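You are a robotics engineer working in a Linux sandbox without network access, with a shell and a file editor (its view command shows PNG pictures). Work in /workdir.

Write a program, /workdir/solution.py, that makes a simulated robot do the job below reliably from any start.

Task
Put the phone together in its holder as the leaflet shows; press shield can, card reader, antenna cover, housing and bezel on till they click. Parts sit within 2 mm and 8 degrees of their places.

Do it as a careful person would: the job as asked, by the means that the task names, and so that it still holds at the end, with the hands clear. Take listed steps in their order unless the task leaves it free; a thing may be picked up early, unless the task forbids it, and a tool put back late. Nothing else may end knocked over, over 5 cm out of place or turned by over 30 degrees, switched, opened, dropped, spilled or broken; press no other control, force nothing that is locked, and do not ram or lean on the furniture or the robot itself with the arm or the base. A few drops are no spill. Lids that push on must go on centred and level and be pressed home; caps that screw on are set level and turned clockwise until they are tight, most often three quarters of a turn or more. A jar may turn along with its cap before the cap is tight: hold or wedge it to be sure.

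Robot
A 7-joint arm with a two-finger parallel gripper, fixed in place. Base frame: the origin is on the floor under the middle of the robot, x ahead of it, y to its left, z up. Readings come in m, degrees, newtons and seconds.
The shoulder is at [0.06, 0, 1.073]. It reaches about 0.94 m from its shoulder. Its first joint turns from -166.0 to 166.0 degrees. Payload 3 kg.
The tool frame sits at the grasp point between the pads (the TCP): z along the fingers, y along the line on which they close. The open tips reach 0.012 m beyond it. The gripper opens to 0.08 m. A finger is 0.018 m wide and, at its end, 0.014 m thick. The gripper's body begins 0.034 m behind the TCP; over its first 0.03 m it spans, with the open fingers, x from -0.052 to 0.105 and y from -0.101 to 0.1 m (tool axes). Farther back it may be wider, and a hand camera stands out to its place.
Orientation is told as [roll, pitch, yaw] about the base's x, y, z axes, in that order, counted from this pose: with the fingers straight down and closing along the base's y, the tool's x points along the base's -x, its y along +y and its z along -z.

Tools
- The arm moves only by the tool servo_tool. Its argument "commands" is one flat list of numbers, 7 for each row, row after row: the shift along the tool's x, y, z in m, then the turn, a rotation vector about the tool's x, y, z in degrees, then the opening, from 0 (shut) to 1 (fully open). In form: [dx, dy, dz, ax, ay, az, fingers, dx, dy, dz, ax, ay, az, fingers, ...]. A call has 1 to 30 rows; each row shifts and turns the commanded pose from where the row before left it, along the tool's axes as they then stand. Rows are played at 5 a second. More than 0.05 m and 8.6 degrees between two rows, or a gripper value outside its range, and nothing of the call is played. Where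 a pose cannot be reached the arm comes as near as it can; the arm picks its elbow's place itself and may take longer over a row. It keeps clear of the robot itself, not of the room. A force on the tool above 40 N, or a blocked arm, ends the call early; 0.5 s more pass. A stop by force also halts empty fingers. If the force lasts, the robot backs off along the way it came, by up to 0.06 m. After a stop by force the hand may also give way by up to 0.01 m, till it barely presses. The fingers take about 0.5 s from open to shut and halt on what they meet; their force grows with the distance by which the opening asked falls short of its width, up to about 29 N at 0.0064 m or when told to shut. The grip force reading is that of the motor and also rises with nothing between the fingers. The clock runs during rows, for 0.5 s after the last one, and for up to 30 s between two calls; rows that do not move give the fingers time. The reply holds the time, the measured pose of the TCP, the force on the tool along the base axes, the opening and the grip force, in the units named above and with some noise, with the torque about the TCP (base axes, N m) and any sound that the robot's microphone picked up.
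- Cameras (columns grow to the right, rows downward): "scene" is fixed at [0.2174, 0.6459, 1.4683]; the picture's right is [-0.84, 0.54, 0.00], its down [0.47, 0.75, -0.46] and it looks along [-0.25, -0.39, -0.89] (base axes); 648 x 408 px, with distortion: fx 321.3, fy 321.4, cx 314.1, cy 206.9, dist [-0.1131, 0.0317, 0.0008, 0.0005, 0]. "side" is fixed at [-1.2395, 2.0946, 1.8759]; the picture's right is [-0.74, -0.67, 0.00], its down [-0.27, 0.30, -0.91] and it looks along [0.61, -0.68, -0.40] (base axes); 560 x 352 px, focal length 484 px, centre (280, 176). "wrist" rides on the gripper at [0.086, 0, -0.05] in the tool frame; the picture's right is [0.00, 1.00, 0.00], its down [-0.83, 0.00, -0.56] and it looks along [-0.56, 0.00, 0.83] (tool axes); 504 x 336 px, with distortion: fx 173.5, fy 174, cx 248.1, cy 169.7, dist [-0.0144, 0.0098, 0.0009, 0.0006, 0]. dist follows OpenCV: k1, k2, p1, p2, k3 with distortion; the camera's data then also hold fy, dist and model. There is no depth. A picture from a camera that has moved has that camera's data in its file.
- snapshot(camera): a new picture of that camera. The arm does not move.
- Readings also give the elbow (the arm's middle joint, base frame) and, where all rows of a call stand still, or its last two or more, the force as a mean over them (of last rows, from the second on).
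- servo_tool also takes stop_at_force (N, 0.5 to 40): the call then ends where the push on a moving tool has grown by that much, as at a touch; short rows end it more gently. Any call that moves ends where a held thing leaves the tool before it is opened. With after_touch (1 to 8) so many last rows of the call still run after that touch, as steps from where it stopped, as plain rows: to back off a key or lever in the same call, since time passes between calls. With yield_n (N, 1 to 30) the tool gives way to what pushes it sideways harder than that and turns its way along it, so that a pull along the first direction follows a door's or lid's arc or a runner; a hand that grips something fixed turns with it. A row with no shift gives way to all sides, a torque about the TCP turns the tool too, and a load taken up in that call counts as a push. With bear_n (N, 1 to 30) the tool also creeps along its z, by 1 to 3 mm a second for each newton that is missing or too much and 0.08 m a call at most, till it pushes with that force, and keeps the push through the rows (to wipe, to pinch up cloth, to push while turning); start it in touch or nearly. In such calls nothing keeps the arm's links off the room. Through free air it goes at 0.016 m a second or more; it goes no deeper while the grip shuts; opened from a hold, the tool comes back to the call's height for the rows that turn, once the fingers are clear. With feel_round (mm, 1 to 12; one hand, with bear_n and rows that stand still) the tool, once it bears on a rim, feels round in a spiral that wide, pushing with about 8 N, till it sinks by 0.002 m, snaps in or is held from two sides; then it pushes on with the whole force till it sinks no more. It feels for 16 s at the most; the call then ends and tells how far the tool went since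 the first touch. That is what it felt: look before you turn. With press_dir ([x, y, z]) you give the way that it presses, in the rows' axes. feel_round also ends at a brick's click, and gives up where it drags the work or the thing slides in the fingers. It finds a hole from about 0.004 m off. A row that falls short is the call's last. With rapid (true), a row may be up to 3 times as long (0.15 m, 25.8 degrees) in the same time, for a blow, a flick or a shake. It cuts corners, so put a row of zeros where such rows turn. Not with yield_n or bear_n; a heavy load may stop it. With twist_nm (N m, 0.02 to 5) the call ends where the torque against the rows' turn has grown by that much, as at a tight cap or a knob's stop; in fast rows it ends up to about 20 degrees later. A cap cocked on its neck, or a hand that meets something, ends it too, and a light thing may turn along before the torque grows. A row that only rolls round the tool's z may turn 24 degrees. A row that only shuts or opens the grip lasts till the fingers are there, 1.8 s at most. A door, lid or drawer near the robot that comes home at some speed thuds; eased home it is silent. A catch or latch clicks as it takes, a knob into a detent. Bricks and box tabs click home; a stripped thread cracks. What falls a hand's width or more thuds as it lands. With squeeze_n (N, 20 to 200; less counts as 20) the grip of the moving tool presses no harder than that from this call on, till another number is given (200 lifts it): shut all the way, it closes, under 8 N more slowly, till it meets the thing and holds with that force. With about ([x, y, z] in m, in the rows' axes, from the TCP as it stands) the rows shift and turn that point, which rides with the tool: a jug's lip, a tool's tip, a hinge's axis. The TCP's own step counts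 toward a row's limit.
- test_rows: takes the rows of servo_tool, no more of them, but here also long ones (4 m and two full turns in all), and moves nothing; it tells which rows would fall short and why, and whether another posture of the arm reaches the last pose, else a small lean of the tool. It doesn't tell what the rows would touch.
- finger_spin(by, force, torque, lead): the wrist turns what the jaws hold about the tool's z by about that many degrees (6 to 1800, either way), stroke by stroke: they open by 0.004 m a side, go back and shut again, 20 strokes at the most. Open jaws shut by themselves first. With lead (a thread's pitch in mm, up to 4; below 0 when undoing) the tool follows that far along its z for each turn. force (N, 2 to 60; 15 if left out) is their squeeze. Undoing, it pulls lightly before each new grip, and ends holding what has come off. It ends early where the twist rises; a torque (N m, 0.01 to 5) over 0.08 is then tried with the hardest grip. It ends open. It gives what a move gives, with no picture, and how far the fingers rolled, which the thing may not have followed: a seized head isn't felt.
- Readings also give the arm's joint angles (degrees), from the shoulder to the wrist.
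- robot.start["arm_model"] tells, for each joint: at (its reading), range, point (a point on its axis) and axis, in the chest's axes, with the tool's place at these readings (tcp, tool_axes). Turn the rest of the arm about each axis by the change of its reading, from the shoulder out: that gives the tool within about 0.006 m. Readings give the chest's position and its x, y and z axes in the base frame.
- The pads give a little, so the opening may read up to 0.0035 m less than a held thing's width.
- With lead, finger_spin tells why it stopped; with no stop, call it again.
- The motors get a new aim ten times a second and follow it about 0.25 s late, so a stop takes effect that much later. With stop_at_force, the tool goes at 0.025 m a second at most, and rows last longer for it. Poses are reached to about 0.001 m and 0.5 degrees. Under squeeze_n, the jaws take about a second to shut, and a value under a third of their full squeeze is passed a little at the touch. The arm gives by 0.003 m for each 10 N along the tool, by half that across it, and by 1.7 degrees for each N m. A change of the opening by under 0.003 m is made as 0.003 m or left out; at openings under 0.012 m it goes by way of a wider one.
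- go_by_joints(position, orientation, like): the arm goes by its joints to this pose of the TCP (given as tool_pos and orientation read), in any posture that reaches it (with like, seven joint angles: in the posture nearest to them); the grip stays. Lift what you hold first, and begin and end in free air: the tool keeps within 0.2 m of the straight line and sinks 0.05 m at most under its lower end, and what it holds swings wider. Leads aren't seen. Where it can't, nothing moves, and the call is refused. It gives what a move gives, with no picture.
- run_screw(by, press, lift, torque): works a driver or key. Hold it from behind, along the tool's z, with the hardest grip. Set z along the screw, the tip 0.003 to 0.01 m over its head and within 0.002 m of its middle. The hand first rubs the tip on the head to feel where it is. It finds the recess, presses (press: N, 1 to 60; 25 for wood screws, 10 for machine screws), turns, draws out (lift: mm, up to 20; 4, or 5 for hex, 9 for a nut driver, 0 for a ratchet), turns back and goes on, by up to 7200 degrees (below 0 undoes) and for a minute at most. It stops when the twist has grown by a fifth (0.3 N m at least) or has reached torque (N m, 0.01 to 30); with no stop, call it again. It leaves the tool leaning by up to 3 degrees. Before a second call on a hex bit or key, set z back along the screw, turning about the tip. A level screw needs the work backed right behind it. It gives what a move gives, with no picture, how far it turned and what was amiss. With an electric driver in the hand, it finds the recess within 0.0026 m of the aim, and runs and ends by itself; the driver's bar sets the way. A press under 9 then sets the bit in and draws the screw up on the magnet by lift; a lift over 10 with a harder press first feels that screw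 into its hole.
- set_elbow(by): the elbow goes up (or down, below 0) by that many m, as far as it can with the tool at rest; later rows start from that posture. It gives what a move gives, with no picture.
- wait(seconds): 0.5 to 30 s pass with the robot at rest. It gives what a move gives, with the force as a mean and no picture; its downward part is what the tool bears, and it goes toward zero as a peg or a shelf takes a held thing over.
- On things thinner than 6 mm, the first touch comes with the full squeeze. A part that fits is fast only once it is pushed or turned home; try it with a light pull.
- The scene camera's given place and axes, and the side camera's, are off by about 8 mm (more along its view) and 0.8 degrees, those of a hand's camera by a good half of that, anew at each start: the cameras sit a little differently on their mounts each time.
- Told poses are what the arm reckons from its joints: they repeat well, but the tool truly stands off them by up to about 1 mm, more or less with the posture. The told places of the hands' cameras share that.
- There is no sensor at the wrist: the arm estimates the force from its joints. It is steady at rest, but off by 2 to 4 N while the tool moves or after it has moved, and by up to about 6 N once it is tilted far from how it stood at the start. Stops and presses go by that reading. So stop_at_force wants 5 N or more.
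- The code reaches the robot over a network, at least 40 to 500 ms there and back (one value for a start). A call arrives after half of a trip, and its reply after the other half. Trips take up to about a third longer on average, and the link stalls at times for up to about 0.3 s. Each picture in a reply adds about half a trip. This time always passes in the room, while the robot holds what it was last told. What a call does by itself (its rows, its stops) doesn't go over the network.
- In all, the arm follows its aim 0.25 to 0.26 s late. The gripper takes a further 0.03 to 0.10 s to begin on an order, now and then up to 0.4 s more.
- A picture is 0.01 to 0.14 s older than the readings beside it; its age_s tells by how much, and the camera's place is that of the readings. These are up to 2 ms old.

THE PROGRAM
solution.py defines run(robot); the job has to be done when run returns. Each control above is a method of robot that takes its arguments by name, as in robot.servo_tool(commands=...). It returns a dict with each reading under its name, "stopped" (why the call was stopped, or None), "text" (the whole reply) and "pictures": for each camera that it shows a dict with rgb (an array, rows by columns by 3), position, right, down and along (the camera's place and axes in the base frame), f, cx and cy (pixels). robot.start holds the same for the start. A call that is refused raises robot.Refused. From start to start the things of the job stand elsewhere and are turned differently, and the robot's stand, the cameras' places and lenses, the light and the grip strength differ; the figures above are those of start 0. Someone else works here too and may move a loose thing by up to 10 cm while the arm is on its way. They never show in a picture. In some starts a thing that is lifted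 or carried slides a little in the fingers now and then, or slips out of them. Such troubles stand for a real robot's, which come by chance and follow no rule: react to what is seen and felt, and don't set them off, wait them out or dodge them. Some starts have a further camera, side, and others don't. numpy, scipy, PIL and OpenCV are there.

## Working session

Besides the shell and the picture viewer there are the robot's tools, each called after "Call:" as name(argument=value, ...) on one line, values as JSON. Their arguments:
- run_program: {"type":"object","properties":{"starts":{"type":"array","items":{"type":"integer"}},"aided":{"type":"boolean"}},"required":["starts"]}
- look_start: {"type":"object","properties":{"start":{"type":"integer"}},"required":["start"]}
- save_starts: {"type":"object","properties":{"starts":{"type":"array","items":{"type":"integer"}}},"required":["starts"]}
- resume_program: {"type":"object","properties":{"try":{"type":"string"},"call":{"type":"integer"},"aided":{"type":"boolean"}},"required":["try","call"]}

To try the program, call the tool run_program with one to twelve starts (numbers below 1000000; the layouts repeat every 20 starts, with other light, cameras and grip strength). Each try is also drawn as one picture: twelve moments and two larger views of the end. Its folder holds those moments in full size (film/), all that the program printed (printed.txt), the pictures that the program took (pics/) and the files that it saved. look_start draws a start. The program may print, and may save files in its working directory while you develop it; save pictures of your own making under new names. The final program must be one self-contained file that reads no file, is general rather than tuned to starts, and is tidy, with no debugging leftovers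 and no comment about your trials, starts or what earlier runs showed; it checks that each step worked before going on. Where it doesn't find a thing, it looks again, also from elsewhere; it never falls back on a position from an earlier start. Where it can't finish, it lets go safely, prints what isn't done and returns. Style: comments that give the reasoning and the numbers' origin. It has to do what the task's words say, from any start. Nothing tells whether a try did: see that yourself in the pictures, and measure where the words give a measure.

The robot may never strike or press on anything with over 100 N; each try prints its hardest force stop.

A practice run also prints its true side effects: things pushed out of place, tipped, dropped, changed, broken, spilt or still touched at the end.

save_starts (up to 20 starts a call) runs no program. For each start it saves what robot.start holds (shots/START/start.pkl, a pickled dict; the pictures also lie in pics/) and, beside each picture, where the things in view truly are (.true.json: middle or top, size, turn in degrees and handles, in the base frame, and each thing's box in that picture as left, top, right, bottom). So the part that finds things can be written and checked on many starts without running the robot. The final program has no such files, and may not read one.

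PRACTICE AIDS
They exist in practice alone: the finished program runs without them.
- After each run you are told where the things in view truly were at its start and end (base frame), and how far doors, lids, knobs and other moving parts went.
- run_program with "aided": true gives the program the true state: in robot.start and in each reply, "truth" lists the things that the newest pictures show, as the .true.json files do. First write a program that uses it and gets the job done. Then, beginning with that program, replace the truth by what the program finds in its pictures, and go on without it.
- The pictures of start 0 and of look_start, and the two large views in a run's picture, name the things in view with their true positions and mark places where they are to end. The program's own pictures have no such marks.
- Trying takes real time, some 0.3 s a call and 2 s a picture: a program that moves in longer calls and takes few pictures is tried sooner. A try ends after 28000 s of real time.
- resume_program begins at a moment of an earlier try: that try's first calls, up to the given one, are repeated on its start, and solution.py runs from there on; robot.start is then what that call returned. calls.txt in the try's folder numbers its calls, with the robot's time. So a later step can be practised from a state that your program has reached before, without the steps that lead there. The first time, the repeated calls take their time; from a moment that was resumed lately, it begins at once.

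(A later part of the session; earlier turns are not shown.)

```bash
cd /workdir; cat src/b_survey.py src/c_arm.py
```

```text
def edges_of(part, first=0):
    """The outline of the part's patches, from this one on, as the part lies."""
    points, directions = outline(part.patches[first:])
    return part.as_it_lies(points), directions @ part.tilted[0].T


def swatches(part):
    """Points spread over the part's patches and the mat round them; their colours and weights."""
    body = part.patches[0]
    patches = (Patch(0, 0, body.width + 5, body.length + 5, body.z, BLUE),) + part.patches
    step = max(0.6, body.length / 40)
    points = lattice(*(np.arange(-n, n + 1) * step for n in (patches[0].width // (2 * step),
                                                             patches[0].length // (2 * step))))
    owner = np.full(len(points), -1)
    for i, patch in enumerate(patches):
        beyond = np.abs(points - (patch.x, patch.y)) - (patch.width / 2, patch.length / 2) + patch.radius
        distance = np.hypot(*np.maximum(beyond, 0).T) + np.minimum(beyond.max(1), 0) - patch.radius
        owner[distance < 0.5] = -1  # blurred with the neighbour
        owner[distance < -0.4] = i
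    points, owner = points[owner >= 0], owner[owner >= 0]
    weights = np.where(owner == 0, 0.5, 1) / np.bincount(owner)[owner]
    return (part.as_it_lies(np.c_[points, [patches[i].z for i in owner]]),
            np.array([patches[i].colour for i in owner], float), weights / weights.sum())


def colour_score(views, swatch, poses):
    """Correlation of seen and known colours, for each pose: blind to shade (a factor) and glare (an offset)."""
    points, known, weights = swatch

    def normed(colours):
        colours = (colours - (weights @ colours).mean(-1)[..., None, None]) * np.sqrt(weights)[:, None]
        return colours / (np.linalg.norm(colours, axis=(-2, -1), keepdims=True) + 1e-9)

    # A blur of 0.4 mm evens out the grilles, whose holes are 1.5 mm apart.
    seen = [view.sample(cv2.GaussianBlur(view.rgb, (0, 0), 0.4 * view.sharpness(poses[0, :3])), placed(points, poses))
            for view in views]
    return (normed(np.array(seen)) * normed(known)).sum((-2, -1)).mean(0)


def overlap(part, pose, other, other_pose):
    """Whether the middle of either part lies within the other, seen from above."""
    return ((np.abs(local(other_pose[:3], pose)[:2]) < part.size / 2 + 3).all()
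            or (np.abs(local(pose[:3], other_pose)[:2]) < other.size / 2 + 3).all())


class Survey:
    """A stretch of the bench, seen in some views, in which to search for parts."""

    def __init__(self, views, bench, middle, half_size, margin, markings=0):
        self.views, self.bench, self.maps = views, bench, {}
        self.markings = markings  # the edge score that a part's markings must reach
        # A part's middle is sought within the half size; its edges may lie in the margin beyond.
        xs, ys = (np.arange(-half, half + 1.0) for half in np.round(np.add(half_size, margin)))
        points = lattice(xs, ys, [0]).reshape(len(xs), len(ys), 3)
        self.points = placed(points, (*middle[:2], 0, bench.frame[3]))
        self.inside = (np.abs(points[..., :2]) <= half_size).all(-1)
        self.inside &= bench.leaflet_gap(self.points + UP * bench.mat[2]) > -15

    def visible(self, view, points):
        """Which of these points the view shows past the holder."""
        clear = view.shows(points)
        eye, points = local(view.position, self.bench.frame), local(points, self.bench.frame)
        for size, top in ((PLATE, PLATE_TOP), (PHONE, DECK)):
            for z in (points[..., 2:], top):
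                passing = points + (eye - points) * (z - points[..., 2:]) / (eye[2] - points[..., 2:])
                clear &= (np.abs(passing[..., :2]) * 2 > size).any(-1) | (points[..., 2] > top)
        return clear

    def edge_map(self, z):
        """The edges at this height: strength times (cos, sin) of twice their angle."""
        if z not in self.maps:
            points = self.points + UP * z
            total, weights = 0, 1e-3
            for view in self.views:
                above = view.sample(view.rgb, points)
                dx, dy = cv2.Scharr(above, -1, 0, 1) / 32, cv2.Scharr(above, -1, 1, 0) / 32
                power = (dx * dx + dy * dy).sum(-1) + 1e-6
                edges = np.stack([(dx * dx - dy * dy).sum(-1), 2 * (dx * dy).sum(-1)], -1)
                weight = view.sharpness(points) ** 4 * self.visible(view, points)
                total = total + edges * (weight * np.log1p(np.sqrt(power) / 4) / power)[..., None]
                weights = weights + weight
            self.maps[z] = (total / weights[..., None]).astype(np.float32)
        return self.maps[z]

    def peaks(self, part, floor, allowed):
        """The few allowed poses on this floor where the part's edges match best."""
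        if not allowed.any():
            return
        cell = 1 if part.radius < 25 else 2
        points, directions = (a.reshape(-1, 3) for a in edges_of(part))
        edges = self.edge_map(2 * round((floor + np.median(points[:, 2])) / 2))
        edges = cv2.blur(edges, (2 * cell - 1,) * 2)[::cell, ::cell]
        best, yaws = np.zeros((2, *edges.shape[:2]), np.float32)
        radius = int(part.radius / cell) + 2
        edges = np.pad(edges, ((radius,) * 2, (radius,) * 2, (0, 0)))
        # The step moves the far corner by 1.4 cells.
        for yaw in np.linspace(0, part.period, int(part.period * radius / 80), endpoint=False):
            angle = 2 * (np.arctan2(directions[:, 1], directions[:, 0]) + np.radians(yaw + 90))
            cells = np.round(points @ spin(yaw).T / cell).astype(int) + radius
            kernel = np.zeros((2 * radius + 1, 2 * radius + 1, 2), np.float32)
            np.add.at(kernel, (cells[:, 0], cells[:, 1]), np.c_[np.cos(angle), np.sin(angle)] / len(points))
            match = cv2.matchTemplate(edges, kernel, cv2.TM_CCORR) * allowed[::cell, ::cell]
            yaws[match > best] = yaw
            best = np.maximum(best, match)
        for _ in range(4):
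            i, j = np.unravel_index(best.argmax(), best.shape)
            if best[i, j] > 0:
                yield np.r_[self.points[i * cell, j * cell, :2], floor, self.bench.frame[3] + yaws[i, j]]
            cv2.circle(best, (int(j), int(i)), 6 // cell, 0, -1)

    def share(self, view, part, points, pose):
        """How well the view shows the part's top. Seen from under 20 degrees, that would match any line."""
        eye = local(view.position, pose) - UP * part.height
        facing = eye @ part.tilted[0][:, 2] > 0.35 * np.linalg.norm(eye)
        return facing * self.visible(view, placed(points, pose)).mean() ** 4 * view.sharpness(pose[:3])

    def judge(self, part, pose):
        """The part's best pose near this one, and its likeness there: edge score times colour score."""
        edges, swatch = edges_of(part), swatches(part)
        share = [self.share(view, part, edges[0], pose) for view in self.views]
        views = [self.views[i] for i in np.argsort(share)[::-1][:3] if share[i] > 0.45 * max(share)]
        if not views:
            return pose, 0
        # Edges alone hardly tell a part from itself turned round or a rib's width aside, so the colours lead.
        turns = range(0, part.period, 90 if np.ptp(part.size) < 5 else 180)
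        tries = pose + lattice(*[np.arange(-3, 4)] * 2, [0], turns)
        tries = pose, tries[colour_score(views, swatch, tries).argmax()]
        poses, sharp = zip(*(fit_edges(views, edges, pose, 1.2, np.degrees(2.5 / part.radius)) for pose in tries))
        likeness, pose = max(zip(sharp * colour_score(views, swatch, np.array(poses)), poses), key=lambda fit: fit[0])
        dbg('marks', part, part.seat and edge_score(views[0], edges_of(part, 1), pose[None])[0])
        if part.seat and edge_score(views[0], edges_of(part, 1), pose[None]) < self.markings:
            return pose, 0
        return pose, likeness

    def sightings(self, parts, anywhere=False):
        """Where these parts may lie, on the mat or anywhere: (likeness, part, pose), the best first."""
        bench, step = self.bench, MAT_THICKNESS / 2
        levels = np.round((bench.ground(self.points) - bench.mat[2]) / step)
        sightings = []
        for level, part in itertools.product(np.unique(levels) if anywhere else [0], parts):
            near = np.ones((int(2 * part.radius) if part.tilt else 5,) * 2)
            allowed = cv2.dilate(np.float32(levels == level), near) * self.inside
            if part.tilt:  # it needs something higher to lean on
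                allowed *= cv2.dilate(np.float32(levels > level), near)
            for peak in self.peaks(part, bench.mat[2] + level * step, allowed):
                pose, likeness = self.judge(part, peak)
                # Of two looks that fit about as well, the level one is the likelier.
                sightings.append((likeness * (0.85 if part.tilt else 1), part, pose))
        return sorted((sighting for sighting in sightings if not bench.taken(*sighting[1:])), key=lambda sighting: -sighting[0])


# ---------------------------------------------------------------- the arm
TIPS = 12.1  # the fingertips lie this far beyond the TCP


class Trouble(Exception):
    """A step went otherwise than planned: time to look again."""


def attitude(heading, lean=0):
    """The tool's axes: the camera faces the heading, and a lean raises the camera's side."""
    return spin(heading) @ DOWN @ Rotation.from_euler("y", lean, degrees=True).as_matrix()


class Arm:
    """Moves are reckoned from the measured pose, so each makes up for the last one's lag."""

    def __init__(self, robot):
        self.robot, start = robot, robot.start
        self.shoulder = 1000 * (start["chest position"] + start["arm_model"]["point"][1] @ np.array(start["chest axes"]))
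        self.opening, self.snapped = 80, False
        self.read(start)

    def read(self, reply):
        self.tcp = np.array(reply["tool_pos"]) * 1000
        self.axes = Rotation.from_euler("xyz", reply["orientation"], degrees=True).as_matrix() @ DOWN
        self.heading = self.unwound(self.tcp, np.degrees(np.arctan2(-self.axes[0, 1], self.axes[1, 1])))
        self.lean = np.degrees(np.arcsin(self.axes[2, 0]))
        self.width = reply["grip_width"] * 1000
        self.push = reply["wrist_force"][2]
        self.snapped |= "snap" in reply["text"].partition("heard:")[2].partition("\n")[0]

    def bearing(self, point):
        x, y = point[:2] - self.shoulder[:2]
        return np.degrees(np.arctan2(y, x))

    def unwound(self, tcp, heading):
        """The heading, counted the way that the last joint can turn (-119 to 209 off the bearing)."""
        middle = self.bearing(tcp) + 45
        return middle + wrap(heading - middle)

    def turnable(self, tcp, heading):
        """The nearest heading within that joint's range; at its ends the elbow helps out."""
        return np.clip(self.unwound(tcp, heading), self.bearing(tcp) - 118, self.bearing(tcp) + 200)

    def reaches(self, tcp, heading, lean=0):
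        """The wrist lies 207 behind the TCP and 88 nearer; upper arm and forearm span 719."""
        along, out = attitude(heading, lean)[:, 2], tcp - self.shoulder
        across = out - along * (out @ along)
        wrist = out - 207 * along - 88 * across / np.linalg.norm(across)
        return np.linalg.norm(wrist) < 708 and abs(wrap(self.turnable(tcp, heading) - heading)) < 0.01

    def play(self, rows, **options):
        """Plays rows of shift (mm) and turn; True where the touch that was asked for came."""
        for first in range(0, len(rows), 30):
            commands = [float(value) for row in rows[first:first + 30]
                        for value in (*np.divide(row[:3], 1000), *row[3:], np.clip(self.opening / 80, 0, 1))]
            try:
                reply = self.robot.servo_tool(commands=commands, **options)
            except self.robot.Refused as refusal:
                raise Trouble(refusal) from refusal
            self.read(reply)
            if "as much as was asked" in (reply["stopped"] or ""):
                return True
            if reply["stopped"] or "out of reach" in reply["text"]:
                raise Trouble(reply["stopped"] or "the arm fell short")
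        return False

    def move(self, tcp, heading=None, lean=0, step=40):
        """Straight to this place; without a heading the tool does not turn."""
        turn = np.zeros(2) if heading is None else np.array([self.unwound(tcp, heading) - self.heading, lean - self.lean])
        count = int(max(np.linalg.norm(tcp - self.tcp) / step, np.abs(turn).sum() / 7.5)) + 1
        rows, axes = [], self.axes
        for share in np.arange(1, count + 1) / count:
            aim = axes if heading is None else attitude(*((self.heading, self.lean) + share * turn))
            rows.append([*(tcp - self.tcp) @ axes / count, *Rotation.from_matrix(axes.T @ aim).as_rotvec(degrees=True)])
            axes = aim
        self.play(rows + [[0] * 6])

    def rise(self, by, step=4):
        self.move(self.tcp + UP * by, step=step)

    def touch(self, expected, beyond=3, force=5):
        """Down till the tool touches, slowly near the TCP height expected; by how much it is higher."""
        fast = max(0, int((self.tcp[2] - expected - 4) / 2))
        slow = max(1, int((self.tcp[2] - expected + beyond - 2 * fast) / 0.5))
        self.play([[*-step * self.axes[2], 0, 0, 0] for step in [2] * fast + [0.5] * slow], stop_at_force=force)
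        return self.tcp[2] - expected

    def grip(self, opening):
        """20 N is the least squeeze there is, and plenty for parts of a few grams."""
        self.opening = opening
        self.play([[0] * 6] * 3, squeeze_n=20)

    def drag(self, path):
        """From a touch, bear down 1 mm more (2 to 3 N) and slide what lies under the fingers along these offsets."""
        steps = np.diff([np.zeros(3), *(path - UP), path[-1] - UP], axis=0)
        self.play([[*step @ self.axes, 0, 0, 0] for step in steps])
        self.rise(7)

    def press(self):
        """From a touch, press ever harder till something snaps or the arm's own 40 N stop is met.

        Arm and work give about 0.5 mm per newton, and a snap can trip that stop too.
        """
        sunk = 0
        with suppress(Trouble):
            while not self.snapped and sunk < 24:
                sunk += 1.5
                self.play([[*-0.5 * self.axes[2], 0, 0, 0]] * 3 + [[0] * 6])
        dbg('press', sunk, self.push, self.snapped)
        self.rise(sunk + 4)

    def view(self, mount):
        return HandView(self.robot.snapshot(camera="wrist")["pictures"]["wrist"], self.tcp, self.axes, mount)
```

```bash
cd /workdir; cat src/d_plan.py
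```

```text
# ---------------------------------------------------------------- planning
def rim(x0, x1, y0, y1, z, step):
    """Points round a rectangle that lies across the tool."""
    points = lattice(np.linspace(x0, x1, int((x1 - x0) / step) + 2), np.linspace(y0, y1, int((y1 - y0) / step) + 2), [z])
    return points[np.isin(points[:, 0], (x0, x1)) | np.isin(points[:, 1], (y0, y1))]


# One finger, from its pad outward: 18 wide, 14 thick at the tip and 16 at 18 mm above it.
FINGER = np.concatenate([rim(-9, 9, 0, 14 + up / 9, TIPS - up, 3) for up in (0, 4, 8, 13, 17, 30, 44)])
BODY = np.concatenate([rim(-52, 45, -101, 101, -34, 10), rim(45, 105, -35, 35, -34, 10)])
TURNS = np.array(sorted(range(-180, 180, 30), key=abs))  # all round, the least first
HOOK_LEAN = 36  # the steepest lean: the gripper's body is then 12 mm above the mat


@dataclass(frozen=True)
class Grip:
    part: Part
    turn: float  # the heading, counted from the part's yaw: 0 and 180 close along its y
    shift: float  # of the fingers from the part's middle, along the heading
    lean: float
    gap: float  # between each open finger and the part

    @property
    def span(self):
        """The part's extent along the line on which the fingers close."""
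        return self.part.size @ np.abs(spin(self.turn)[:2, 1])

    @property
    def opening(self):
        return self.span + 2 * self.gap

    def tool(self, pose):
        """TCP and heading with the fingers' lowest edge level with the part's underside."""
        heading = pose[3] + self.turn
        axes = attitude(heading, self.lean)
        # Leaning fingers hold with their low corner, so that goes near the part's middle.
        pad, corner = (axes @ (x * np.sign(self.lean), 0, TIPS) for x in (-7, -9))
        return pose[:3] + spin(heading)[:, 0] * self.shift - (pad[0], pad[1], corner[2]), heading


class Bench:
    """Where everything stands, and where that leaves room for the hand."""

    def __init__(self, arm, mat):
        self.arm = arm
        self.mat = mat  # its y points away from the robot
        self.frame = mat.copy()  # the phone frame's middle and yaw, at the mat's height
        self.leaflet = np.r_[placed((0, 140, -MAT_THICKNESS), mat), mat[3]]  # as near as it can stand
        self.loose = {}  # by name: the part, the way up that it lies, and its pose
        self.fitted = []

    def set_frame(self, frame):
        self.frame = frame
        self.mat = np.r_[frame[:3], self.mat[3] + wrap(frame[3] - self.mat[3], 180)]

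    def seat(self, part):
        return np.r_[placed(np.add(part.seat, DECK * UP), self.frame), self.frame[3]]

    def leaflet_gap(self, points, half_width=LEAFLET_HALF_WIDTH):
        x, y, z = np.moveaxis(local(points, self.leaflet), -1, 0)
        lean = np.radians(LEAFLET_LEAN)
        # 10 mm are kept in hand for what the leaflet's place may be off.
        return np.maximum(z * np.sin(lean) - y * np.cos(lean), np.abs(x) - half_width) - 10

    def on_mat(self, part, pose):
        """Whether it lies flat on the bare mat."""
        return pose[2] == self.mat[2] and not part.tilt

    def taken(self, part, pose):
        """Whether a loose part is known to lie there already."""
        return any(overlap(part, pose, other, where) and (part.tilt or abs(pose[2] - where[2]) < 3)
                   for other, where in self.loose.values())

    def in_place(self, part, pose):
        """Whether this pose is the part's place, within the task's limits and what a picture may be off."""
        seat = self.seat(part)
        return np.linalg.norm(pose[:2] - seat[:2]) < 2.5 and abs(wrap(pose[3] - seat[3], part.period)) < 8

    def covers(self, part, other):
        return part.clicks and overlap(part, self.seat(part), other, self.seat(other))

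    def uncovered(self):
        """The fitted parts that just lie in their pockets, with nothing over them yet."""
        return [part for part in self.fitted if not any(self.covers(other, part) for other in self.fitted)]

    def boxes(self, but=None):
        """What stands on the mat, but for the named part: pose, size and height of each."""
        fixed = [((0, 0, 0), PLATE, PLATE_TOP), ((0, 0, 0), PHONE, DECK + RIBS)]
        fixed += [((0, 0, 0), size, STOPS_TOP) for size in STOPS] + [(place, *GUIDES[1:]) for place in GUIDES[0]]
        # Only a part's first marking can stand higher than its body.
        fixed += [(np.add(part.seat, (patch.x, patch.y, DECK)), (patch.width, patch.length), patch.z)
                  for part in self.fitted for patch in part.patches[:2]]
        return ([(np.r_[placed(place, self.frame), self.frame[3]], size, height) for place, size, height in fixed]
                + [(pose, part.size, part.height) for part, pose in self.loose.values() if part.name != but])

    def ground(self, points, but=None):
        """The top of what stands at these places, but for the named part."""
        return np.max([np.where((np.abs(local(points, pose)[..., :2]) * 2 < size).all(-1),
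                                pose[2] + height, self.mat[2] - MAT_THICKNESS)
                       for pose, size, height in self.boxes(but) + [(self.mat, MAT, 0)]], 0)

    def under_fingers(self, tcp, heading, part, span=0, opening=0):
        """The highest thing, other than the part, under the fingertips as they close from the opening to the span."""
        swept = lattice(np.linspace(-9.5, 9.5, 8), np.linspace(span / 2, opening / 2 + 14.5, 10), [0])
        return self.ground(tcp + np.r_[swept, -swept] @ spin(heading).T, part.name).max()

    def room(self, points, part):
        """For each point, the gap to the nearest thing other than this part."""
        boxes = self.boxes(part.name)
        if points[:, 2].min() < self.mat[2] - 0.1:  # down at the table, the mat is in the way too
            boxes.append((self.mat, MAT, 0))
        gaps = [self.leaflet_gap(points)]
        for pose, size, height in boxes:
            own = local(points, pose)
            beyond = np.c_[np.abs(own[:, :2]) - np.divide(size, 2), own[:, 2] - height]
            gaps.append(np.linalg.norm(np.maximum(beyond, 0), axis=1) + np.minimum(beyond.max(1), 0))
        return np.min(gaps, 0)

    def clearance(self, tcp, heading, lean, opening, part):
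        """The hand's least gap to anything at this pose; below 0 where the arm cannot get there."""
        if not self.arm.reaches(tcp, heading, lean):
            return -99
        finger = FINGER + (0, opening / 2, 0)
        hand = tcp + np.concatenate([BODY, finger, finger * (1, -1, 1)]) @ attitude(heading, lean).T
        return min(self.room(hand, part).min(), hand[:len(BODY), 2].min() - self.mat[2])

    def open_spot(self, tcp):
        """The nearest place at this height where the upright hand can turn freely."""
        # The body's corners sweep a circle of 114 mm.
        rearward = spin(self.leaflet[3])[:, 1]
        while self.leaflet_gap(tcp + UP * 34 + rearward * 114, np.inf) < 5:
            tcp = tcp - rearward * 3
        while not self.arm.reaches(tcp, self.arm.bearing(tcp)):
            tcp = tcp - spin(self.arm.bearing(tcp))[:, 0] * 3
        return tcp

    def grip_room(self, grip, pose):
        """The hand's least gap to anything else, with the fingers open and on the part."""
        tcp, heading = grip.tool(pose)
        if not self.on_mat(grip.part, pose):  # there the fingers may stand on whatever leaves them 2.5 mm to hold
            tcp = tcp + UP * (grip.part.height - 1.5)
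        room = self.clearance(tcp, heading, grip.lean, grip.opening, grip.part)
        return min(room, self.clearance(tcp, heading, grip.lean, grip.span, grip.part)) if room > 1 else room

    def rank(self, grip, pose):
        """How well the grip suits what comes next, a turn over or the seat: low is good, None not at all."""
        part = grip.part
        if not self.on_mat(part, pose) or wrap(grip.turn - 90 * (1 - part.axis), 180):
            return None
        if not part.seat:  # so low that it outweighs the cost of the lean
            return -10 if (grip.lean, grip.shift) == (HOOK_LEAN, *part.shifts) else None
        shift = round(spin(grip.turn)[1 - part.axis, 0]) * grip.shift
        if grip.lean or shift not in part.shifts or not self.arm.reaches(*grip.tool(self.seat(part))):
            return None
        return part.shifts.index(shift)

    def best_grip(self, part, pose, failed=()):
        """The best grip and the pose (one of the part's look-alikes) that it counts from, or None.

        Best is one that leads straight into the seat; then square-on, upright, centred and
        roomy. A grip askew turns the part as it closes, which will do for putting it aside.
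        """
        options = []
        for turn, lean, gap in itertools.product(range(0, 360, 15), (0, 12, -12, -20, 24, 30, HOOK_LEAN), (4, 2)):
            # Of a leaning part's sides, only those across its axis still stand upright.
            askew = abs(wrap(turn - 90 * (1 - part.axis), 180 if part.tilt else 90))
            # With the finger's middle over the part's end, half of the pad still holds.
            end = 5 if askew else part.size[turn // 90 % 2] / 2
            for shift in {0, end / 2, -end / 2, end, -end, *part.shifts, *np.negative(part.shifts)}:
                grip = Grip(part, turn, shift, lean, gap)
                if grip.opening > 80 or grip in failed:
                    continue
                rank = self.rank(grip, pose)
                cost = (8 + 4 * abs(shift) / end if rank is None else rank) + askew / 4 + abs(lean) / 5 + 4 - gap
                for quarter in range(0, 360, part.period):
                    turning = abs(self.arm.unwound(pose, pose[3] + quarter + turn) - self.arm.heading)
                    options.append((cost + turning / 200, grip, pose + (0, 0, 0, quarter)))
        best, choice = np.inf, None
        for cost, grip, alike in sorted(options, key=lambda option: option[0]):
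            if cost >= best:
                break
            room = self.grip_room(grip, alike)
            cost += 3 * max(0, 3.5 - room)
            if room > 1 and cost < best:
                best, choice = cost, (grip, alike)
        return choice

    def free_pose(self, grip):
        """Where the held part can be put down on the mat so as to be gripped well from there."""
        part, radius = grip.part, grip.part.radius
        spots = lattice(*(np.arange(-half + radius + 10, half - radius - 9, 8) for half in np.divide(MAT, 2)), [0])
        spots = placed(spots, self.mat)
        # A finger and its gaps need 25 mm all round; with that much, nearer is better.
        merit = np.minimum(self.room(spots, part), radius + 25) - np.linalg.norm(spots - self.arm.tcp, axis=1) / 50
        merit -= [np.linalg.norm(self.open_spot(spot) - spot) for spot in spots]
        poses = [np.r_[spots[i], self.arm.heading - grip.turn + turn] for i in np.argsort(-merit)[:200:10]
                 for turn in TURNS]
        roomy = [pose for pose in poses if self.grip_room(grip, pose) > 3] or poses[:1]
        for pose in roomy[:30]:
            regrip = self.best_grip(part, pose)
            if regrip and self.rank(*regrip) is not None:
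                return pose
        return roomy[0]

    def onto(self, part, pose):
        """TCP, heading and lean with shut fingers on the part's top; None where they have no room."""
        for lean, shift, turn in itertools.product((0, 24, HOOK_LEAN), (0, 5, -5, 9, -9), TURNS):
            tcp, heading = Grip(part, self.arm.heading + turn - pose[3], shift, lean, 0).tool(pose)
            if self.clearance(tcp + UP * part.height, heading, lean, 0, part) > 1:
                return tcp + UP * part.height, heading, lean
        return None

    def way_out(self, part, pose, tcp, heading, lean):
        """The shift that slides the part, with these fingers on it, to where it has the most room; or None."""
        width, length = part.size / 2
        sides, merits = placed(rim(-width, width, -length, length, 2, 4), pose), {}
        for distance, turn in itertools.product((12, 24, 36, 48), TURNS):
            shift = spin(self.mat[3] + turn)[:, 0] * distance
            gaps = [self.room(sides + share * shift, part).min() for share in np.linspace(0, 1, 5)]
            if (min(gaps) > min(gaps[0], 2) - 0.5
                    and self.ground(sides + shift, part.name).min() >= min(pose[2], self.mat[2])
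                    and all(self.clearance(tcp + share * shift, heading, lean, 0, part) > 0.5 for share in (0.3, 0.6, 1))):
                # A finger and its gaps need 22 mm; with that much, shorter is better.
                cramped = np.linalg.norm(self.open_spot(tcp + shift) - tcp - shift)
                merits[tuple(shift)] = min(gaps[-1], 22) - distance / 8 - cramped / 4
        return np.array(max(merits, key=merits.get)) if merits else None

    def hook_path(self, grip):
        """TCPs and a heading that draw a part, hanging aslant from the fingers, over an end of the mat.

        The part is held at the fingers' forward corner, 7 mm ahead of the TCP. That corner goes
        in an arc about the part's free end, which the edge holds back 4 mm below the mat's top.
        """
        part = grip.part
        radius, angles = max(6, part.size[1] - part.height / 2 - 1), np.radians(np.arange(30, 151, 15))
        arc = np.c_[radius * np.cos(angles) - 7, 0 * angles,
                    TIPS + np.maximum(2, radius * np.sin(angles) - 4 - 0.6 * part.height)]
        arc = np.r_[[arc[0] + (6, 0, 0)], arc]  # a run-up, as the edge may be a little off
        edges = [np.r_[placed((end * MAT[0] / 2, y, 0), self.mat), self.mat[3] + 90 - 90 * end]
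                 for end in (1, -1) for y in range(-90, 61, 15)]

        def merit(edge):
            room = min(self.clearance(tcp, edge[3], 0, grip.span, part) for tcp in placed(arc, edge))
            return min(room, 10) - np.linalg.norm(edge[:3] - self.arm.tcp) / 200

        edge = max(edges, key=merit)
        return placed(arc, edge), edge[3]
```

```bash
cd /workdir; cat src/e_job.py
```

```text
# ---------------------------------------------------------------- the job
CRUISE = 63  # the TCP above the mat: the fingertips then pass 7 mm over the finished phone
LIKELY, SURE = 0.5, 0.9  # likenesses: bare mat stays under 0.3, upright parts seen close pass 1.2
EMPTY = 1.5  # empty fingers read 0, the thinnest part 3
SPRING = 1.3  # a part that clicks rests this much higher till it is pressed
SEATED = 0.8  # touches repeat to 0.5 mm
CHAMFER = 2.1  # on a pocket's chamfer a part stands 1.3 mm to this high, on the ribs higher
# The chamfers catch a part from 1.2 mm off, so the search for a pocket takes steps of that size.
SEARCH = sorted(lattice(*[np.arange(-1, 2)] * 2) * 1.2, key=np.linalg.norm)[:5]
SPIRAL = np.array([spin(angle)[:, 0] * angle / 288 for angle in range(0, 721, 30)])  # two turns, out to 2.5 mm


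class Job:
    def __init__(self, robot):
        self.robot, self.arm = robot, Arm(robot)
        self.mount = np.zeros(6)
        self.bench = None
        self.held = None  # the grip, while there is a part in it
        self.lead = 0  # how far the held part's underside lies under the fingertips
        self.failed = set()  # grips that met something else
        self.spill = None  # where the part slipped out of the fingers, till it is gripped again
        self.looked = []  # where it has been sought close up since then
        self.rejected = False  # it seems to lie in its place, but did not pass the check
        self.survey_shifts = itertools.cycle(((0, 0), (30, 25), (-30, -25)))  # each time from elsewhere

    # ------------------------------------------------------------ getting about
    def travel(self, tcp, heading, lean=0):
        """Up, over everything and round to this heading; the hand turns only where it has room."""
        arm, bench = self.arm, self.bench
        tcp = np.r_[tcp[:2], max(tcp[2], self.cruise())]
        self.lift()
        start, end = bench.open_spot(arm.tcp), bench.open_spot(tcp)
        if np.linalg.norm(start - arm.tcp) > 2:
            arm.move(start)
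        # A leaning hand that turned would swing the whole wrist about, so it turns upright.
        if abs(arm.lean) > 2:
            arm.move(start, arm.heading)
        arm.move(end, heading)
        if lean:
            arm.move(end, heading, lean)
        if np.linalg.norm(tcp - end) > 0:
            arm.move(tcp)

    def cruise(self):
        """The TCP's height for getting about; a part that fell may stand up over the holder."""
        return self.bench.mat[2] + CRUISE + self.lead + (0 if self.spill is None else 15)

    def lift(self):
        by = self.cruise() - self.arm.tcp[2]
        if by > 3:
            self.arm.rise(by, 10)

    def vantage(self, point, heading, height=CRUISE, back=86):
        """The TCP and heading nearest to those with the point this far behind the TCP."""
        heading = self.arm.turnable(point, heading)
        wish = np.r_[point[:2], self.bench.mat[2] + height] + spin(heading)[:, 0] * back
        tcp = self.bench.open_spot(wish)
        return tcp, self.arm.turnable(tcp, heading), np.linalg.norm(tcp - wish)

    def look(self, point, heading, height=CRUISE, back=86):
        """A picture of the point; with back at 86 the camera is straight above it."""
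        self.travel(*self.vantage(point, heading, height, back)[:2])
        return self.arm.view(self.mount)

    def probe(self, tcp, heading, lean=0, doubt=3):
        """Shut fingers feel for a surface that they should meet at this TCP; by how much it is higher."""
        self.arm.opening = 0
        self.travel(tcp, heading, lean)
        self.arm.move(tcp + UP * (min(doubt, 10) + 7))
        return self.arm.touch(tcp[2], beyond=doubt)

    # ------------------------------------------------------------ getting to know the bench
    def find_bench(self):
        """The mat from afar, then the holder and the leaflet from above."""
        arm = self.arm
        views = [View(self.robot.start["pictures"][name]) for name in ("scene", "wrist")]
        mat, fit = find_mat(views)
        dbg('mat', mat, fit)
        # A mat in full view scores about 1; otherwise the hand camera sweeps round the robot.
        for bearing in arm.bearing(arm.tcp) + np.array([0, -45, -90, 45, 90]):
            if fit > 0.6:
                break
            arm.move(np.r_[arm.shoulder[:2] + 450 * spin(bearing)[:2, 0], arm.tcp[2]], bearing)
            views.append(arm.view(self.mount))
            mat, fit = find_mat(views)
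        if fit <= 0.6:
            raise Trouble("the mat is nowhere to be seen")
        mat[3] = arm.bearing(mat) - 90 + wrap(mat[3] - arm.bearing(mat) + 90, 180)
        bench = self.bench = Bench(arm, mat)
        # Across at the present height first: the leaflet stands 265 tall.
        tcp, heading, _ = self.vantage(placed((0, -120, 0), mat), mat[3] + 90, 230)
        arm.move(np.r_[tcp[:2], max(tcp[2], arm.tcp[2])], heading)
        views = [self.look(placed((x, y, 0), mat), mat[3] + 90, 230) for x, y in ((0, -120), (0, -40))]
        edges = outline(HOLDER, 20)
        fits = [climb(lambda poses: edge_score(views[0], edges, poses), mat + (0, 0, 0, turn), (30, 30, 25, 6), (3, 3, 5, 1))
                for turn in (0, 180)]
        dbg('holder', fits)
        bench.set_frame(max(fits, key=lambda fit: fit[1])[0])
        bench.leaflet = find_leaflet(views, bench.mat)[0]
        return views

    def calibrate_camera(self, overviews):
        """The gold dots from four sides give the camera's mount, a touch gives their height."""
        bench = self.bench
        ahead, middle = bench.mat[3] + 90, placed(GOLD_DOTS.mean(0), bench.frame)
        views = []
        for turns in ((-90, 0, 90, 180), (135, 45, -45)):
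            views += [self.look(middle, ahead + turn, back=back) for turn in turns for back in (0, 64)]
            # The dots also settle which way round the frame lies.
            mount, frame, good = max((calibrate(views, self.mount, bench.frame + (0, 0, 0, turn)) for turn in (0, 180)),
                                     key=lambda fit: fit[2])
            if good >= 12:
                break
        else:
            raise Trouble("the frame's gold dots do not show")
        middle = placed(GOLD_DOTS.mean(0), frame)
        bench.set_frame(frame)
        # The empty battery pocket is bare deck; the pictures' guess of its height is good to 10 mm.
        self.arm.opening = 0
        self.travel(middle, ahead + 90)
        self.arm.touch(middle[2] + TIPS, beyond=20)
        self.arm.rise(5)
        self.arm.touch(self.arm.tcp[2] - 5)
        frame[2] = self.arm.tcp[2] - TIPS - DECK
        self.mount, frame, good = calibrate(views, mount, frame)
        bench.set_frame(frame)
        bench.leaflet, fit = find_leaflet([view.remount(self.mount) for view in overviews], bench.mat)
        dbg('cal', self, good, fit)

    # ------------------------------------------------------------ finding a part
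    def survey(self):
        """Looks all over the bench, and notes the parts that lie upright on the mat."""
        bench, xs = self.bench, (-180, -70, 70, 180)
        stations = ([(x, -130, 90, 90) for x in xs] + [(x, -30, 90, 90) for x in xs[::-1]]
                    + [(-15, -40, 0, CRUISE), (15, 40, 180, CRUISE)] + [(x, 130, 270, 90) for x in xs])
        dx, dy = next(self.survey_shifts)
        views = [self.look(placed((x + dx, y + dy, 0), bench.mat), bench.mat[3] + turn, height)
                 for x, y, turn, height in stations]
        survey = Survey(views, bench, bench.mat, np.divide(MAT, 2) + (80, 50), 10)
        bench.loose.clear()
        # Best likenesses are dealt first. A faint part shows up once the others are accounted for.
        for _ in range(2):
            for likeness, part, pose in survey.sightings([p for p in PARTS if p not in bench.fitted and p.name not in bench.loose]):
                if likeness > LIKELY and part.name not in bench.loose and not bench.taken(part, pose):
                    bench.loose[part.name] = part, pose
                    dbg('found', part, pose, likeness)
        dbg('survey', self)
        return survey

    def close_up(self, part, pose, heading):
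        """A survey of the place from as nearly above it, and as near this heading, as there is room for."""
        back = 86 - max(0, part.radius - 12)  # the picture ends 20 mm behind the spot under the camera
        turn = min(TURNS, key=lambda turn: self.vantage(pose, heading + turn, back=back)[2] + abs(turn) / 6)
        # From so near, markings score 1.5 or more, a plain underside 0.7 at most.
        return Survey([self.look(pose, heading + turn, back=back)], self.bench, pose, (12, 12), part.radius + 2, markings=1)

    def inspect(self, part, look, pose):
        """A close look where the part seemed to lie in this way; if it is there, it is noted anew."""
        bench, close_ups = self.bench, []
        bench.loose.pop(part.name, None)
        plan = bench.best_grip(look, pose, self.failed)
        # Seen from the heading of the grip, what is left of the camera's errors cancels.
        heading = plan[0].tool(plan[1])[1] if plan else self.arm.heading
        for turn in (0, 90):
            close_ups.append(self.close_up(part, pose, heading + turn))
            for name, (other, was) in bench.loose.items():
                if np.linalg.norm(was[:2] - pose[:2]) < part.radius + other.radius + 30:
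                    now, likeness = close_ups[-1].judge(other, was)
                    bench.loose[name] = other, now if likeness > SURE else was
            sightings = close_ups[-1].sightings([part], not bench.on_mat(look, pose))
            if sightings and sightings[0][0] > SURE:
                break
        else:
            sightings = [sighting for view in close_ups for sighting in view.sightings(part.looks, True)]
        likeness, look, pose = max(sightings, key=lambda sighting: sighting[0], default=(0, look, pose))
        dbg('found', look, pose, likeness)
        dbg('inspect', self, look, pose, likeness)
        # A touch tells a part from a print or a shadow, and gives its height; a leaning one would only slide off.
        real = likeness > SURE and (look.seat or look.tilt)
        way = likeness > LIKELY and not look.tilt and not (real and bench.on_mat(look, pose)) and bench.onto(look, pose)
        if way:
            high = self.probe(*way, doubt=look.height + 5)
            real = pose[2] + look.height + high > bench.under_fingers(*way[:2], part) + 0.9
            dbg('feel', self, high, pose[2] + look.height + high - bench.under_fingers(*way[:2], part))
            if high > 1.5 or not bench.on_mat(look, pose):
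                pose = pose + (0, 0, high, 0)
        if real:
            bench.loose[part.name] = look, pose
        return real

    def locate(self, part):
        """The part, the way up that it lies, and its pose."""
        bench = self.bench
        if part.name in bench.loose and self.inspect(part, *bench.loose[part.name]):
            return bench.loose[part.name]
        survey = self.survey()
        if part.name in bench.loose and self.inspect(part, *bench.loose[part.name]):
            return bench.loose[part.name]

        def promise(sighting):
            """A part lands near where it fell, and a place that led nowhere before is less likely."""
            likeness, _, pose = sighting
            fell_here = self.spill is not None and np.linalg.norm(pose[:2] - self.spill[:2]) < part.radius + 45
            return likeness + 0.5 * fell_here - 0.2 * sum(np.linalg.norm(pose[:2] - place) < 10 for place in self.looked)

        # It has strayed or fallen over. The holder is full of look-alikes, so they get only half of the looks.
        tried = {False: [], True: []}
        for _, look, pose in sorted(survey.sightings(part.looks[:3], True), key=promise, reverse=True):
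            places = tried[pose[2] > bench.mat[2]]
            if len(places) < 6 and all(np.linalg.norm(pose[:2] - place) > 10 for place in places):
                places.append(pose[:2])
                self.looked.append(pose[:2])
                dbg('try', self, look, pose, _)
                if self.inspect(part, look, pose):
                    return bench.loose[part.name]
        raise Trouble("it is nowhere to be seen")

    # ------------------------------------------------------------ handling a part
    def pick(self, grip, pose):
        arm, bench, part = self.arm, self.bench, grip.part
        tcp, heading = grip.tool(pose)
        on_mat = bench.on_mat(part, pose)
        # Off the mat, the fingertips must not sink into a pocket, or they would close on its ribs.
        lowest = -1.5 if on_mat else max(0, bench.under_fingers(tcp, heading, part, grip.span, grip.opening) - pose[2])
        arm.opening = grip.opening
        self.travel(tcp, heading, grip.lean)
        arm.move(tcp + UP * (max(PLATE_TOP, part.height) + 6), heading, grip.lean)
        arm.move(arm.tcp - UP * 4, step=2)
        high = max(lowest, arm.touch(tcp[2] + max(0, lowest), beyond=2) + max(0, lowest))
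        dbg('pick', self, grip, pose, high, tcp)
        del bench.loose[part.name]
        if high > (2 if on_mat else part.height - 1.5):
            self.failed.add(grip)
            raise Trouble("a finger met something beside it")
        floor = tcp[2] + high
        # Only a part bound for its seat has to stick out under the fingertips.
        lead = 0.5 if bench.rank(grip, pose) is None else max(0.5, part.tip)
        # The joints lag by about 0.5 mm; a second step the same way makes up for the first one's lag.
        for above in (5, 2, 0):
            arm.move(np.r_[tcp[:2], floor + lead + above], step=4)
        arm.grip(0)
        dbg('grip', self, arm.width, arm.tcp[2] - floor, arm.tcp - tcp)
        if arm.width < EMPTY:
            if not on_mat:
                self.failed.add(grip)
            raise Trouble("the fingers are empty")
        if arm.width > grip.span + 3:
            self.failed.add(grip)
            arm.grip(grip.opening)
            raise Trouble("the fingers caught something beside it")
        self.held, self.lead = grip, arm.tcp[2] - (floor if on_mat else tcp[2])
        self.failed, self.spill, self.looked, self.rejected = set(), None, [], False

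    def release(self):
        """Takes the touch's load off first, or the fingers would sink and wedge as they open."""
        self.arm.rise(1.5)
        self.arm.grip(min(80, self.arm.width + 4.5))
        self.held, self.lead = None, 0
        self.lift()

    def put_aside(self):
        grip = self.held
        self.lift()
        pose = self.bench.free_pose(grip)
        tcp, heading = grip.tool(pose)
        self.travel(tcp, heading, grip.lean)
        self.arm.move(tcp + UP * (self.lead + 16))
        high = self.arm.touch(tcp[2] + self.lead, beyond=self.lead + 3)
        dbg('aside', self, high)
        self.release()
        self.bench.loose[grip.part.name] = grip.part, pose

    def turn_over(self):
        """Held by one end in leaning fingers, the part hangs aslant once they are upright.

        Drawn over the mat's edge, it then swivels between the pads till it trails behind them.
        """
        arm, grip = self.arm, self.held
        length = grip.part.size[1]
        self.lead = length * np.sin(np.radians(HOOK_LEAN))
        path, heading = self.bench.hook_path(grip)
        self.travel(path[0], heading)
        arm.move(path[0] + UP * 8)
        for tcp in path:
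            arm.move(tcp, step=2)
        self.held = Grip(grip.part, grip.turn, -length / 2 - 6, 0, grip.gap)
        dbg('turned', self)

    def insert(self):
        """Lowers the held part into its place, feeling round for it if need be; whether it went in."""
        arm, grip, part, width = self.arm, self.held, self.held.part, self.arm.width
        tcp, heading = grip.tool(self.bench.seat(part))
        tcp[2] += self.lead + SPRING * part.clicks
        # Where the fingertips land first, on the ribs or on a later part, it has to drop the rest of the way.
        short = max(0, self.bench.under_fingers(tcp, heading, part, grip.span + 2, grip.span) + TIPS - tcp[2])
        tcp[2] += short
        self.travel(tcp, heading)
        dbg('hover', self, part)
        # The pads give by up to 1 mm; any other width means that the part is askew or has slid.
        if abs(arm.width - width) > 0.6 or not -1.8 < arm.width - grip.span < 0.5:
            return False
        arm.move(tcp + UP * 12, heading)
        for offset in SEARCH:
            arm.move(np.r_[tcp[:2] + spin(heading)[:2, :2] @ offset, max(arm.tcp[2] - 4, tcp[2] + 6)], step=2.5)
            high = arm.touch(tcp[2])
            dbg('put', self, offset, high, tcp)
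            if SEATED < high < CHAMFER - short and not arm.snapped:
                # A firmer push makes the arm give sideways; the rest is done once the part is free.
                arm.rise(3)
                high = arm.touch(tcp[2], beyond=4, force=10)
                dbg('put', self, offset, high, tcp)
            if high < max(SEATED, CHAMFER - short) or arm.snapped:
                return True
            if high > RIBS + 2:  # it has tilted in the fingers
                return False
            arm.rise(7)
        return False

    def bring(self, part):
        """One go at taking the part to its place; False where it only got into a better position."""
        bench = self.bench
        look, pose = self.locate(part)
        if look == part and bench.in_place(part, pose) and not self.rejected:  # it fell in by itself
            del bench.loose[part.name]
            return True
        plan = bench.best_grip(look, pose, self.failed)
        if plan is None:
            self.slide_clear(look, pose)
            return False
        self.pick(*plan)
        suited = bench.rank(*plan) is not None
        if suited and not look.seat:
            self.turn_over()
        elif suited and self.insert():
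            self.release()
            return True
        self.put_aside()
        # The frame is light, and a tug at it can shake parts out of their pockets.
        if pose[2] > bench.mat[2] or (suited and look.seat):
            self.check(bench.uncovered())
        return False

    def slide_clear(self, part, pose):
        """Where no grip has room, shut fingers on the part's top draw it into the open."""
        bench = self.bench
        self.failed.clear()
        del bench.loose[part.name]
        way = bench.onto(part, pose)
        shift = way and bench.way_out(part, pose, *way)
        if shift is None:
            raise Trouble("the fingers have no room beside it")
        self.probe(*way, doubt=part.height if part.tilt else 3)
        self.arm.drag(np.linspace(0, shift, int(np.linalg.norm(shift) / 2)))
        dbg('slid', self, shift)
        bench.loose[part.name] = part, pose + (*shift, 0)

    # ------------------------------------------------------------ checking and pressing
    def shows_in_place(self, part):
        """Whether the part shows upright in its place, from one of two sides."""
        seat, heading = self.bench.seat(part), self.arm.heading
        for turn in (0, 90):
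            pose, likeness = self.close_up(part, seat, heading + turn).judge(part, seat + (0, 0, SPRING * part.clicks, 0))
            dbg('seat', self, part, local(pose[:3], seat), pose[3] - seat[3], likeness)
            if likeness > LIKELY and self.bench.in_place(part, pose):
                return True
        return False

    def check(self, parts):
        """Those of these fitted parts that have left their places are due again."""
        for part in parts:
            if not self.shows_in_place(part):
                self.bench.fitted.remove(part)
                self.bench.loose[part.name] = part, self.bench.seat(part)

    def secure(self, part):
        """Checks the part just put in, and presses it home if it is one that clicks; whether all is well.

        The pockets leave 0.5 mm of play, so a part at the right height is also in the right place.
        """
        arm, bench, heading = self.arm, self.bench, self.arm.heading
        if self.shows_in_place(part):
            # The fingers keep off the guides at the frame's sides, which are taller than some parts.
            x, y, z = part.seat
            tcp = placed((np.clip(x, -14.5, 14.5), y, DECK + z + part.height + SPRING * part.clicks + TIPS), bench.frame)
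            high = self.probe(tcp, heading)
            dbg('top', self, high)
            if SEATED < high < RIBS + 1.5:  # it sits on a rib, and a little rubbing finds the pocket
                arm.drag(SPIRAL)
                high = self.probe(tcp, heading)
                dbg('rubbed', self, high)
            if not part.clicks and abs(high) < CHAMFER / 2:
                return True
            if part.clicks and abs(high) < CHAMFER:
                arm.press()
        if not arm.snapped:
            bench.loose[part.name], self.rejected = (part, bench.seat(part)), True
        return arm.snapped

    def let_go(self):
        """Frees the hand after trouble: what it still holds goes on the mat, unless it has clicked in."""
        arm = self.arm
        if self.held:
            arm.grip(arm.opening)  # fingers that have just lost the part are still on their way
            if arm.width < EMPTY:
                self.held, self.lead, self.spill = None, 0, arm.tcp
            elif arm.snapped:
                self.release()
            else:
                self.put_aside()
        self.lift()

    def missing(self):
        return [part for part in PARTS if not self.bench or part not in self.bench.fitted]

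    def assemble(self):
        """Always the first part that is not in. One that fell on its back may take six goes."""
        arm, bench, goes, current = self.arm, self.bench, Counter(), None
        while self.missing():
            part = self.missing()[0]
            goes[part] += 1
            if goes[part] > 24:
                raise Trouble(f"the {part.name} would not go in")
            try:
                self.let_go()
                if part != current:
                    current, arm.snapped, self.spill = part, False, None
                    self.check([other for other in bench.uncovered() if bench.covers(part, other)])
                # What has clicked is home, and must not be pulled at again.
                elif arm.snapped or (self.bring(part) and (arm.snapped or self.secure(part))):
                    bench.fitted.append(part)
            except Trouble as trouble:
                print(f"{part.name}: {trouble}")
                dbg('trouble', self, part)
                goes[part] += 2

    def run(self):
        try:
            self.calibrate_camera(self.find_bench())
            self.assemble()
        except Trouble as trouble:
            print(f"Stopped: {trouble}. Not fitted:", ", ".join(part.name for part in self.missing()))
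        if self.bench:
            with suppress(Trouble):
                self.let_go()
                self.arm.rise(60, 20)


def run(robot):
    Job(robot).run()
```

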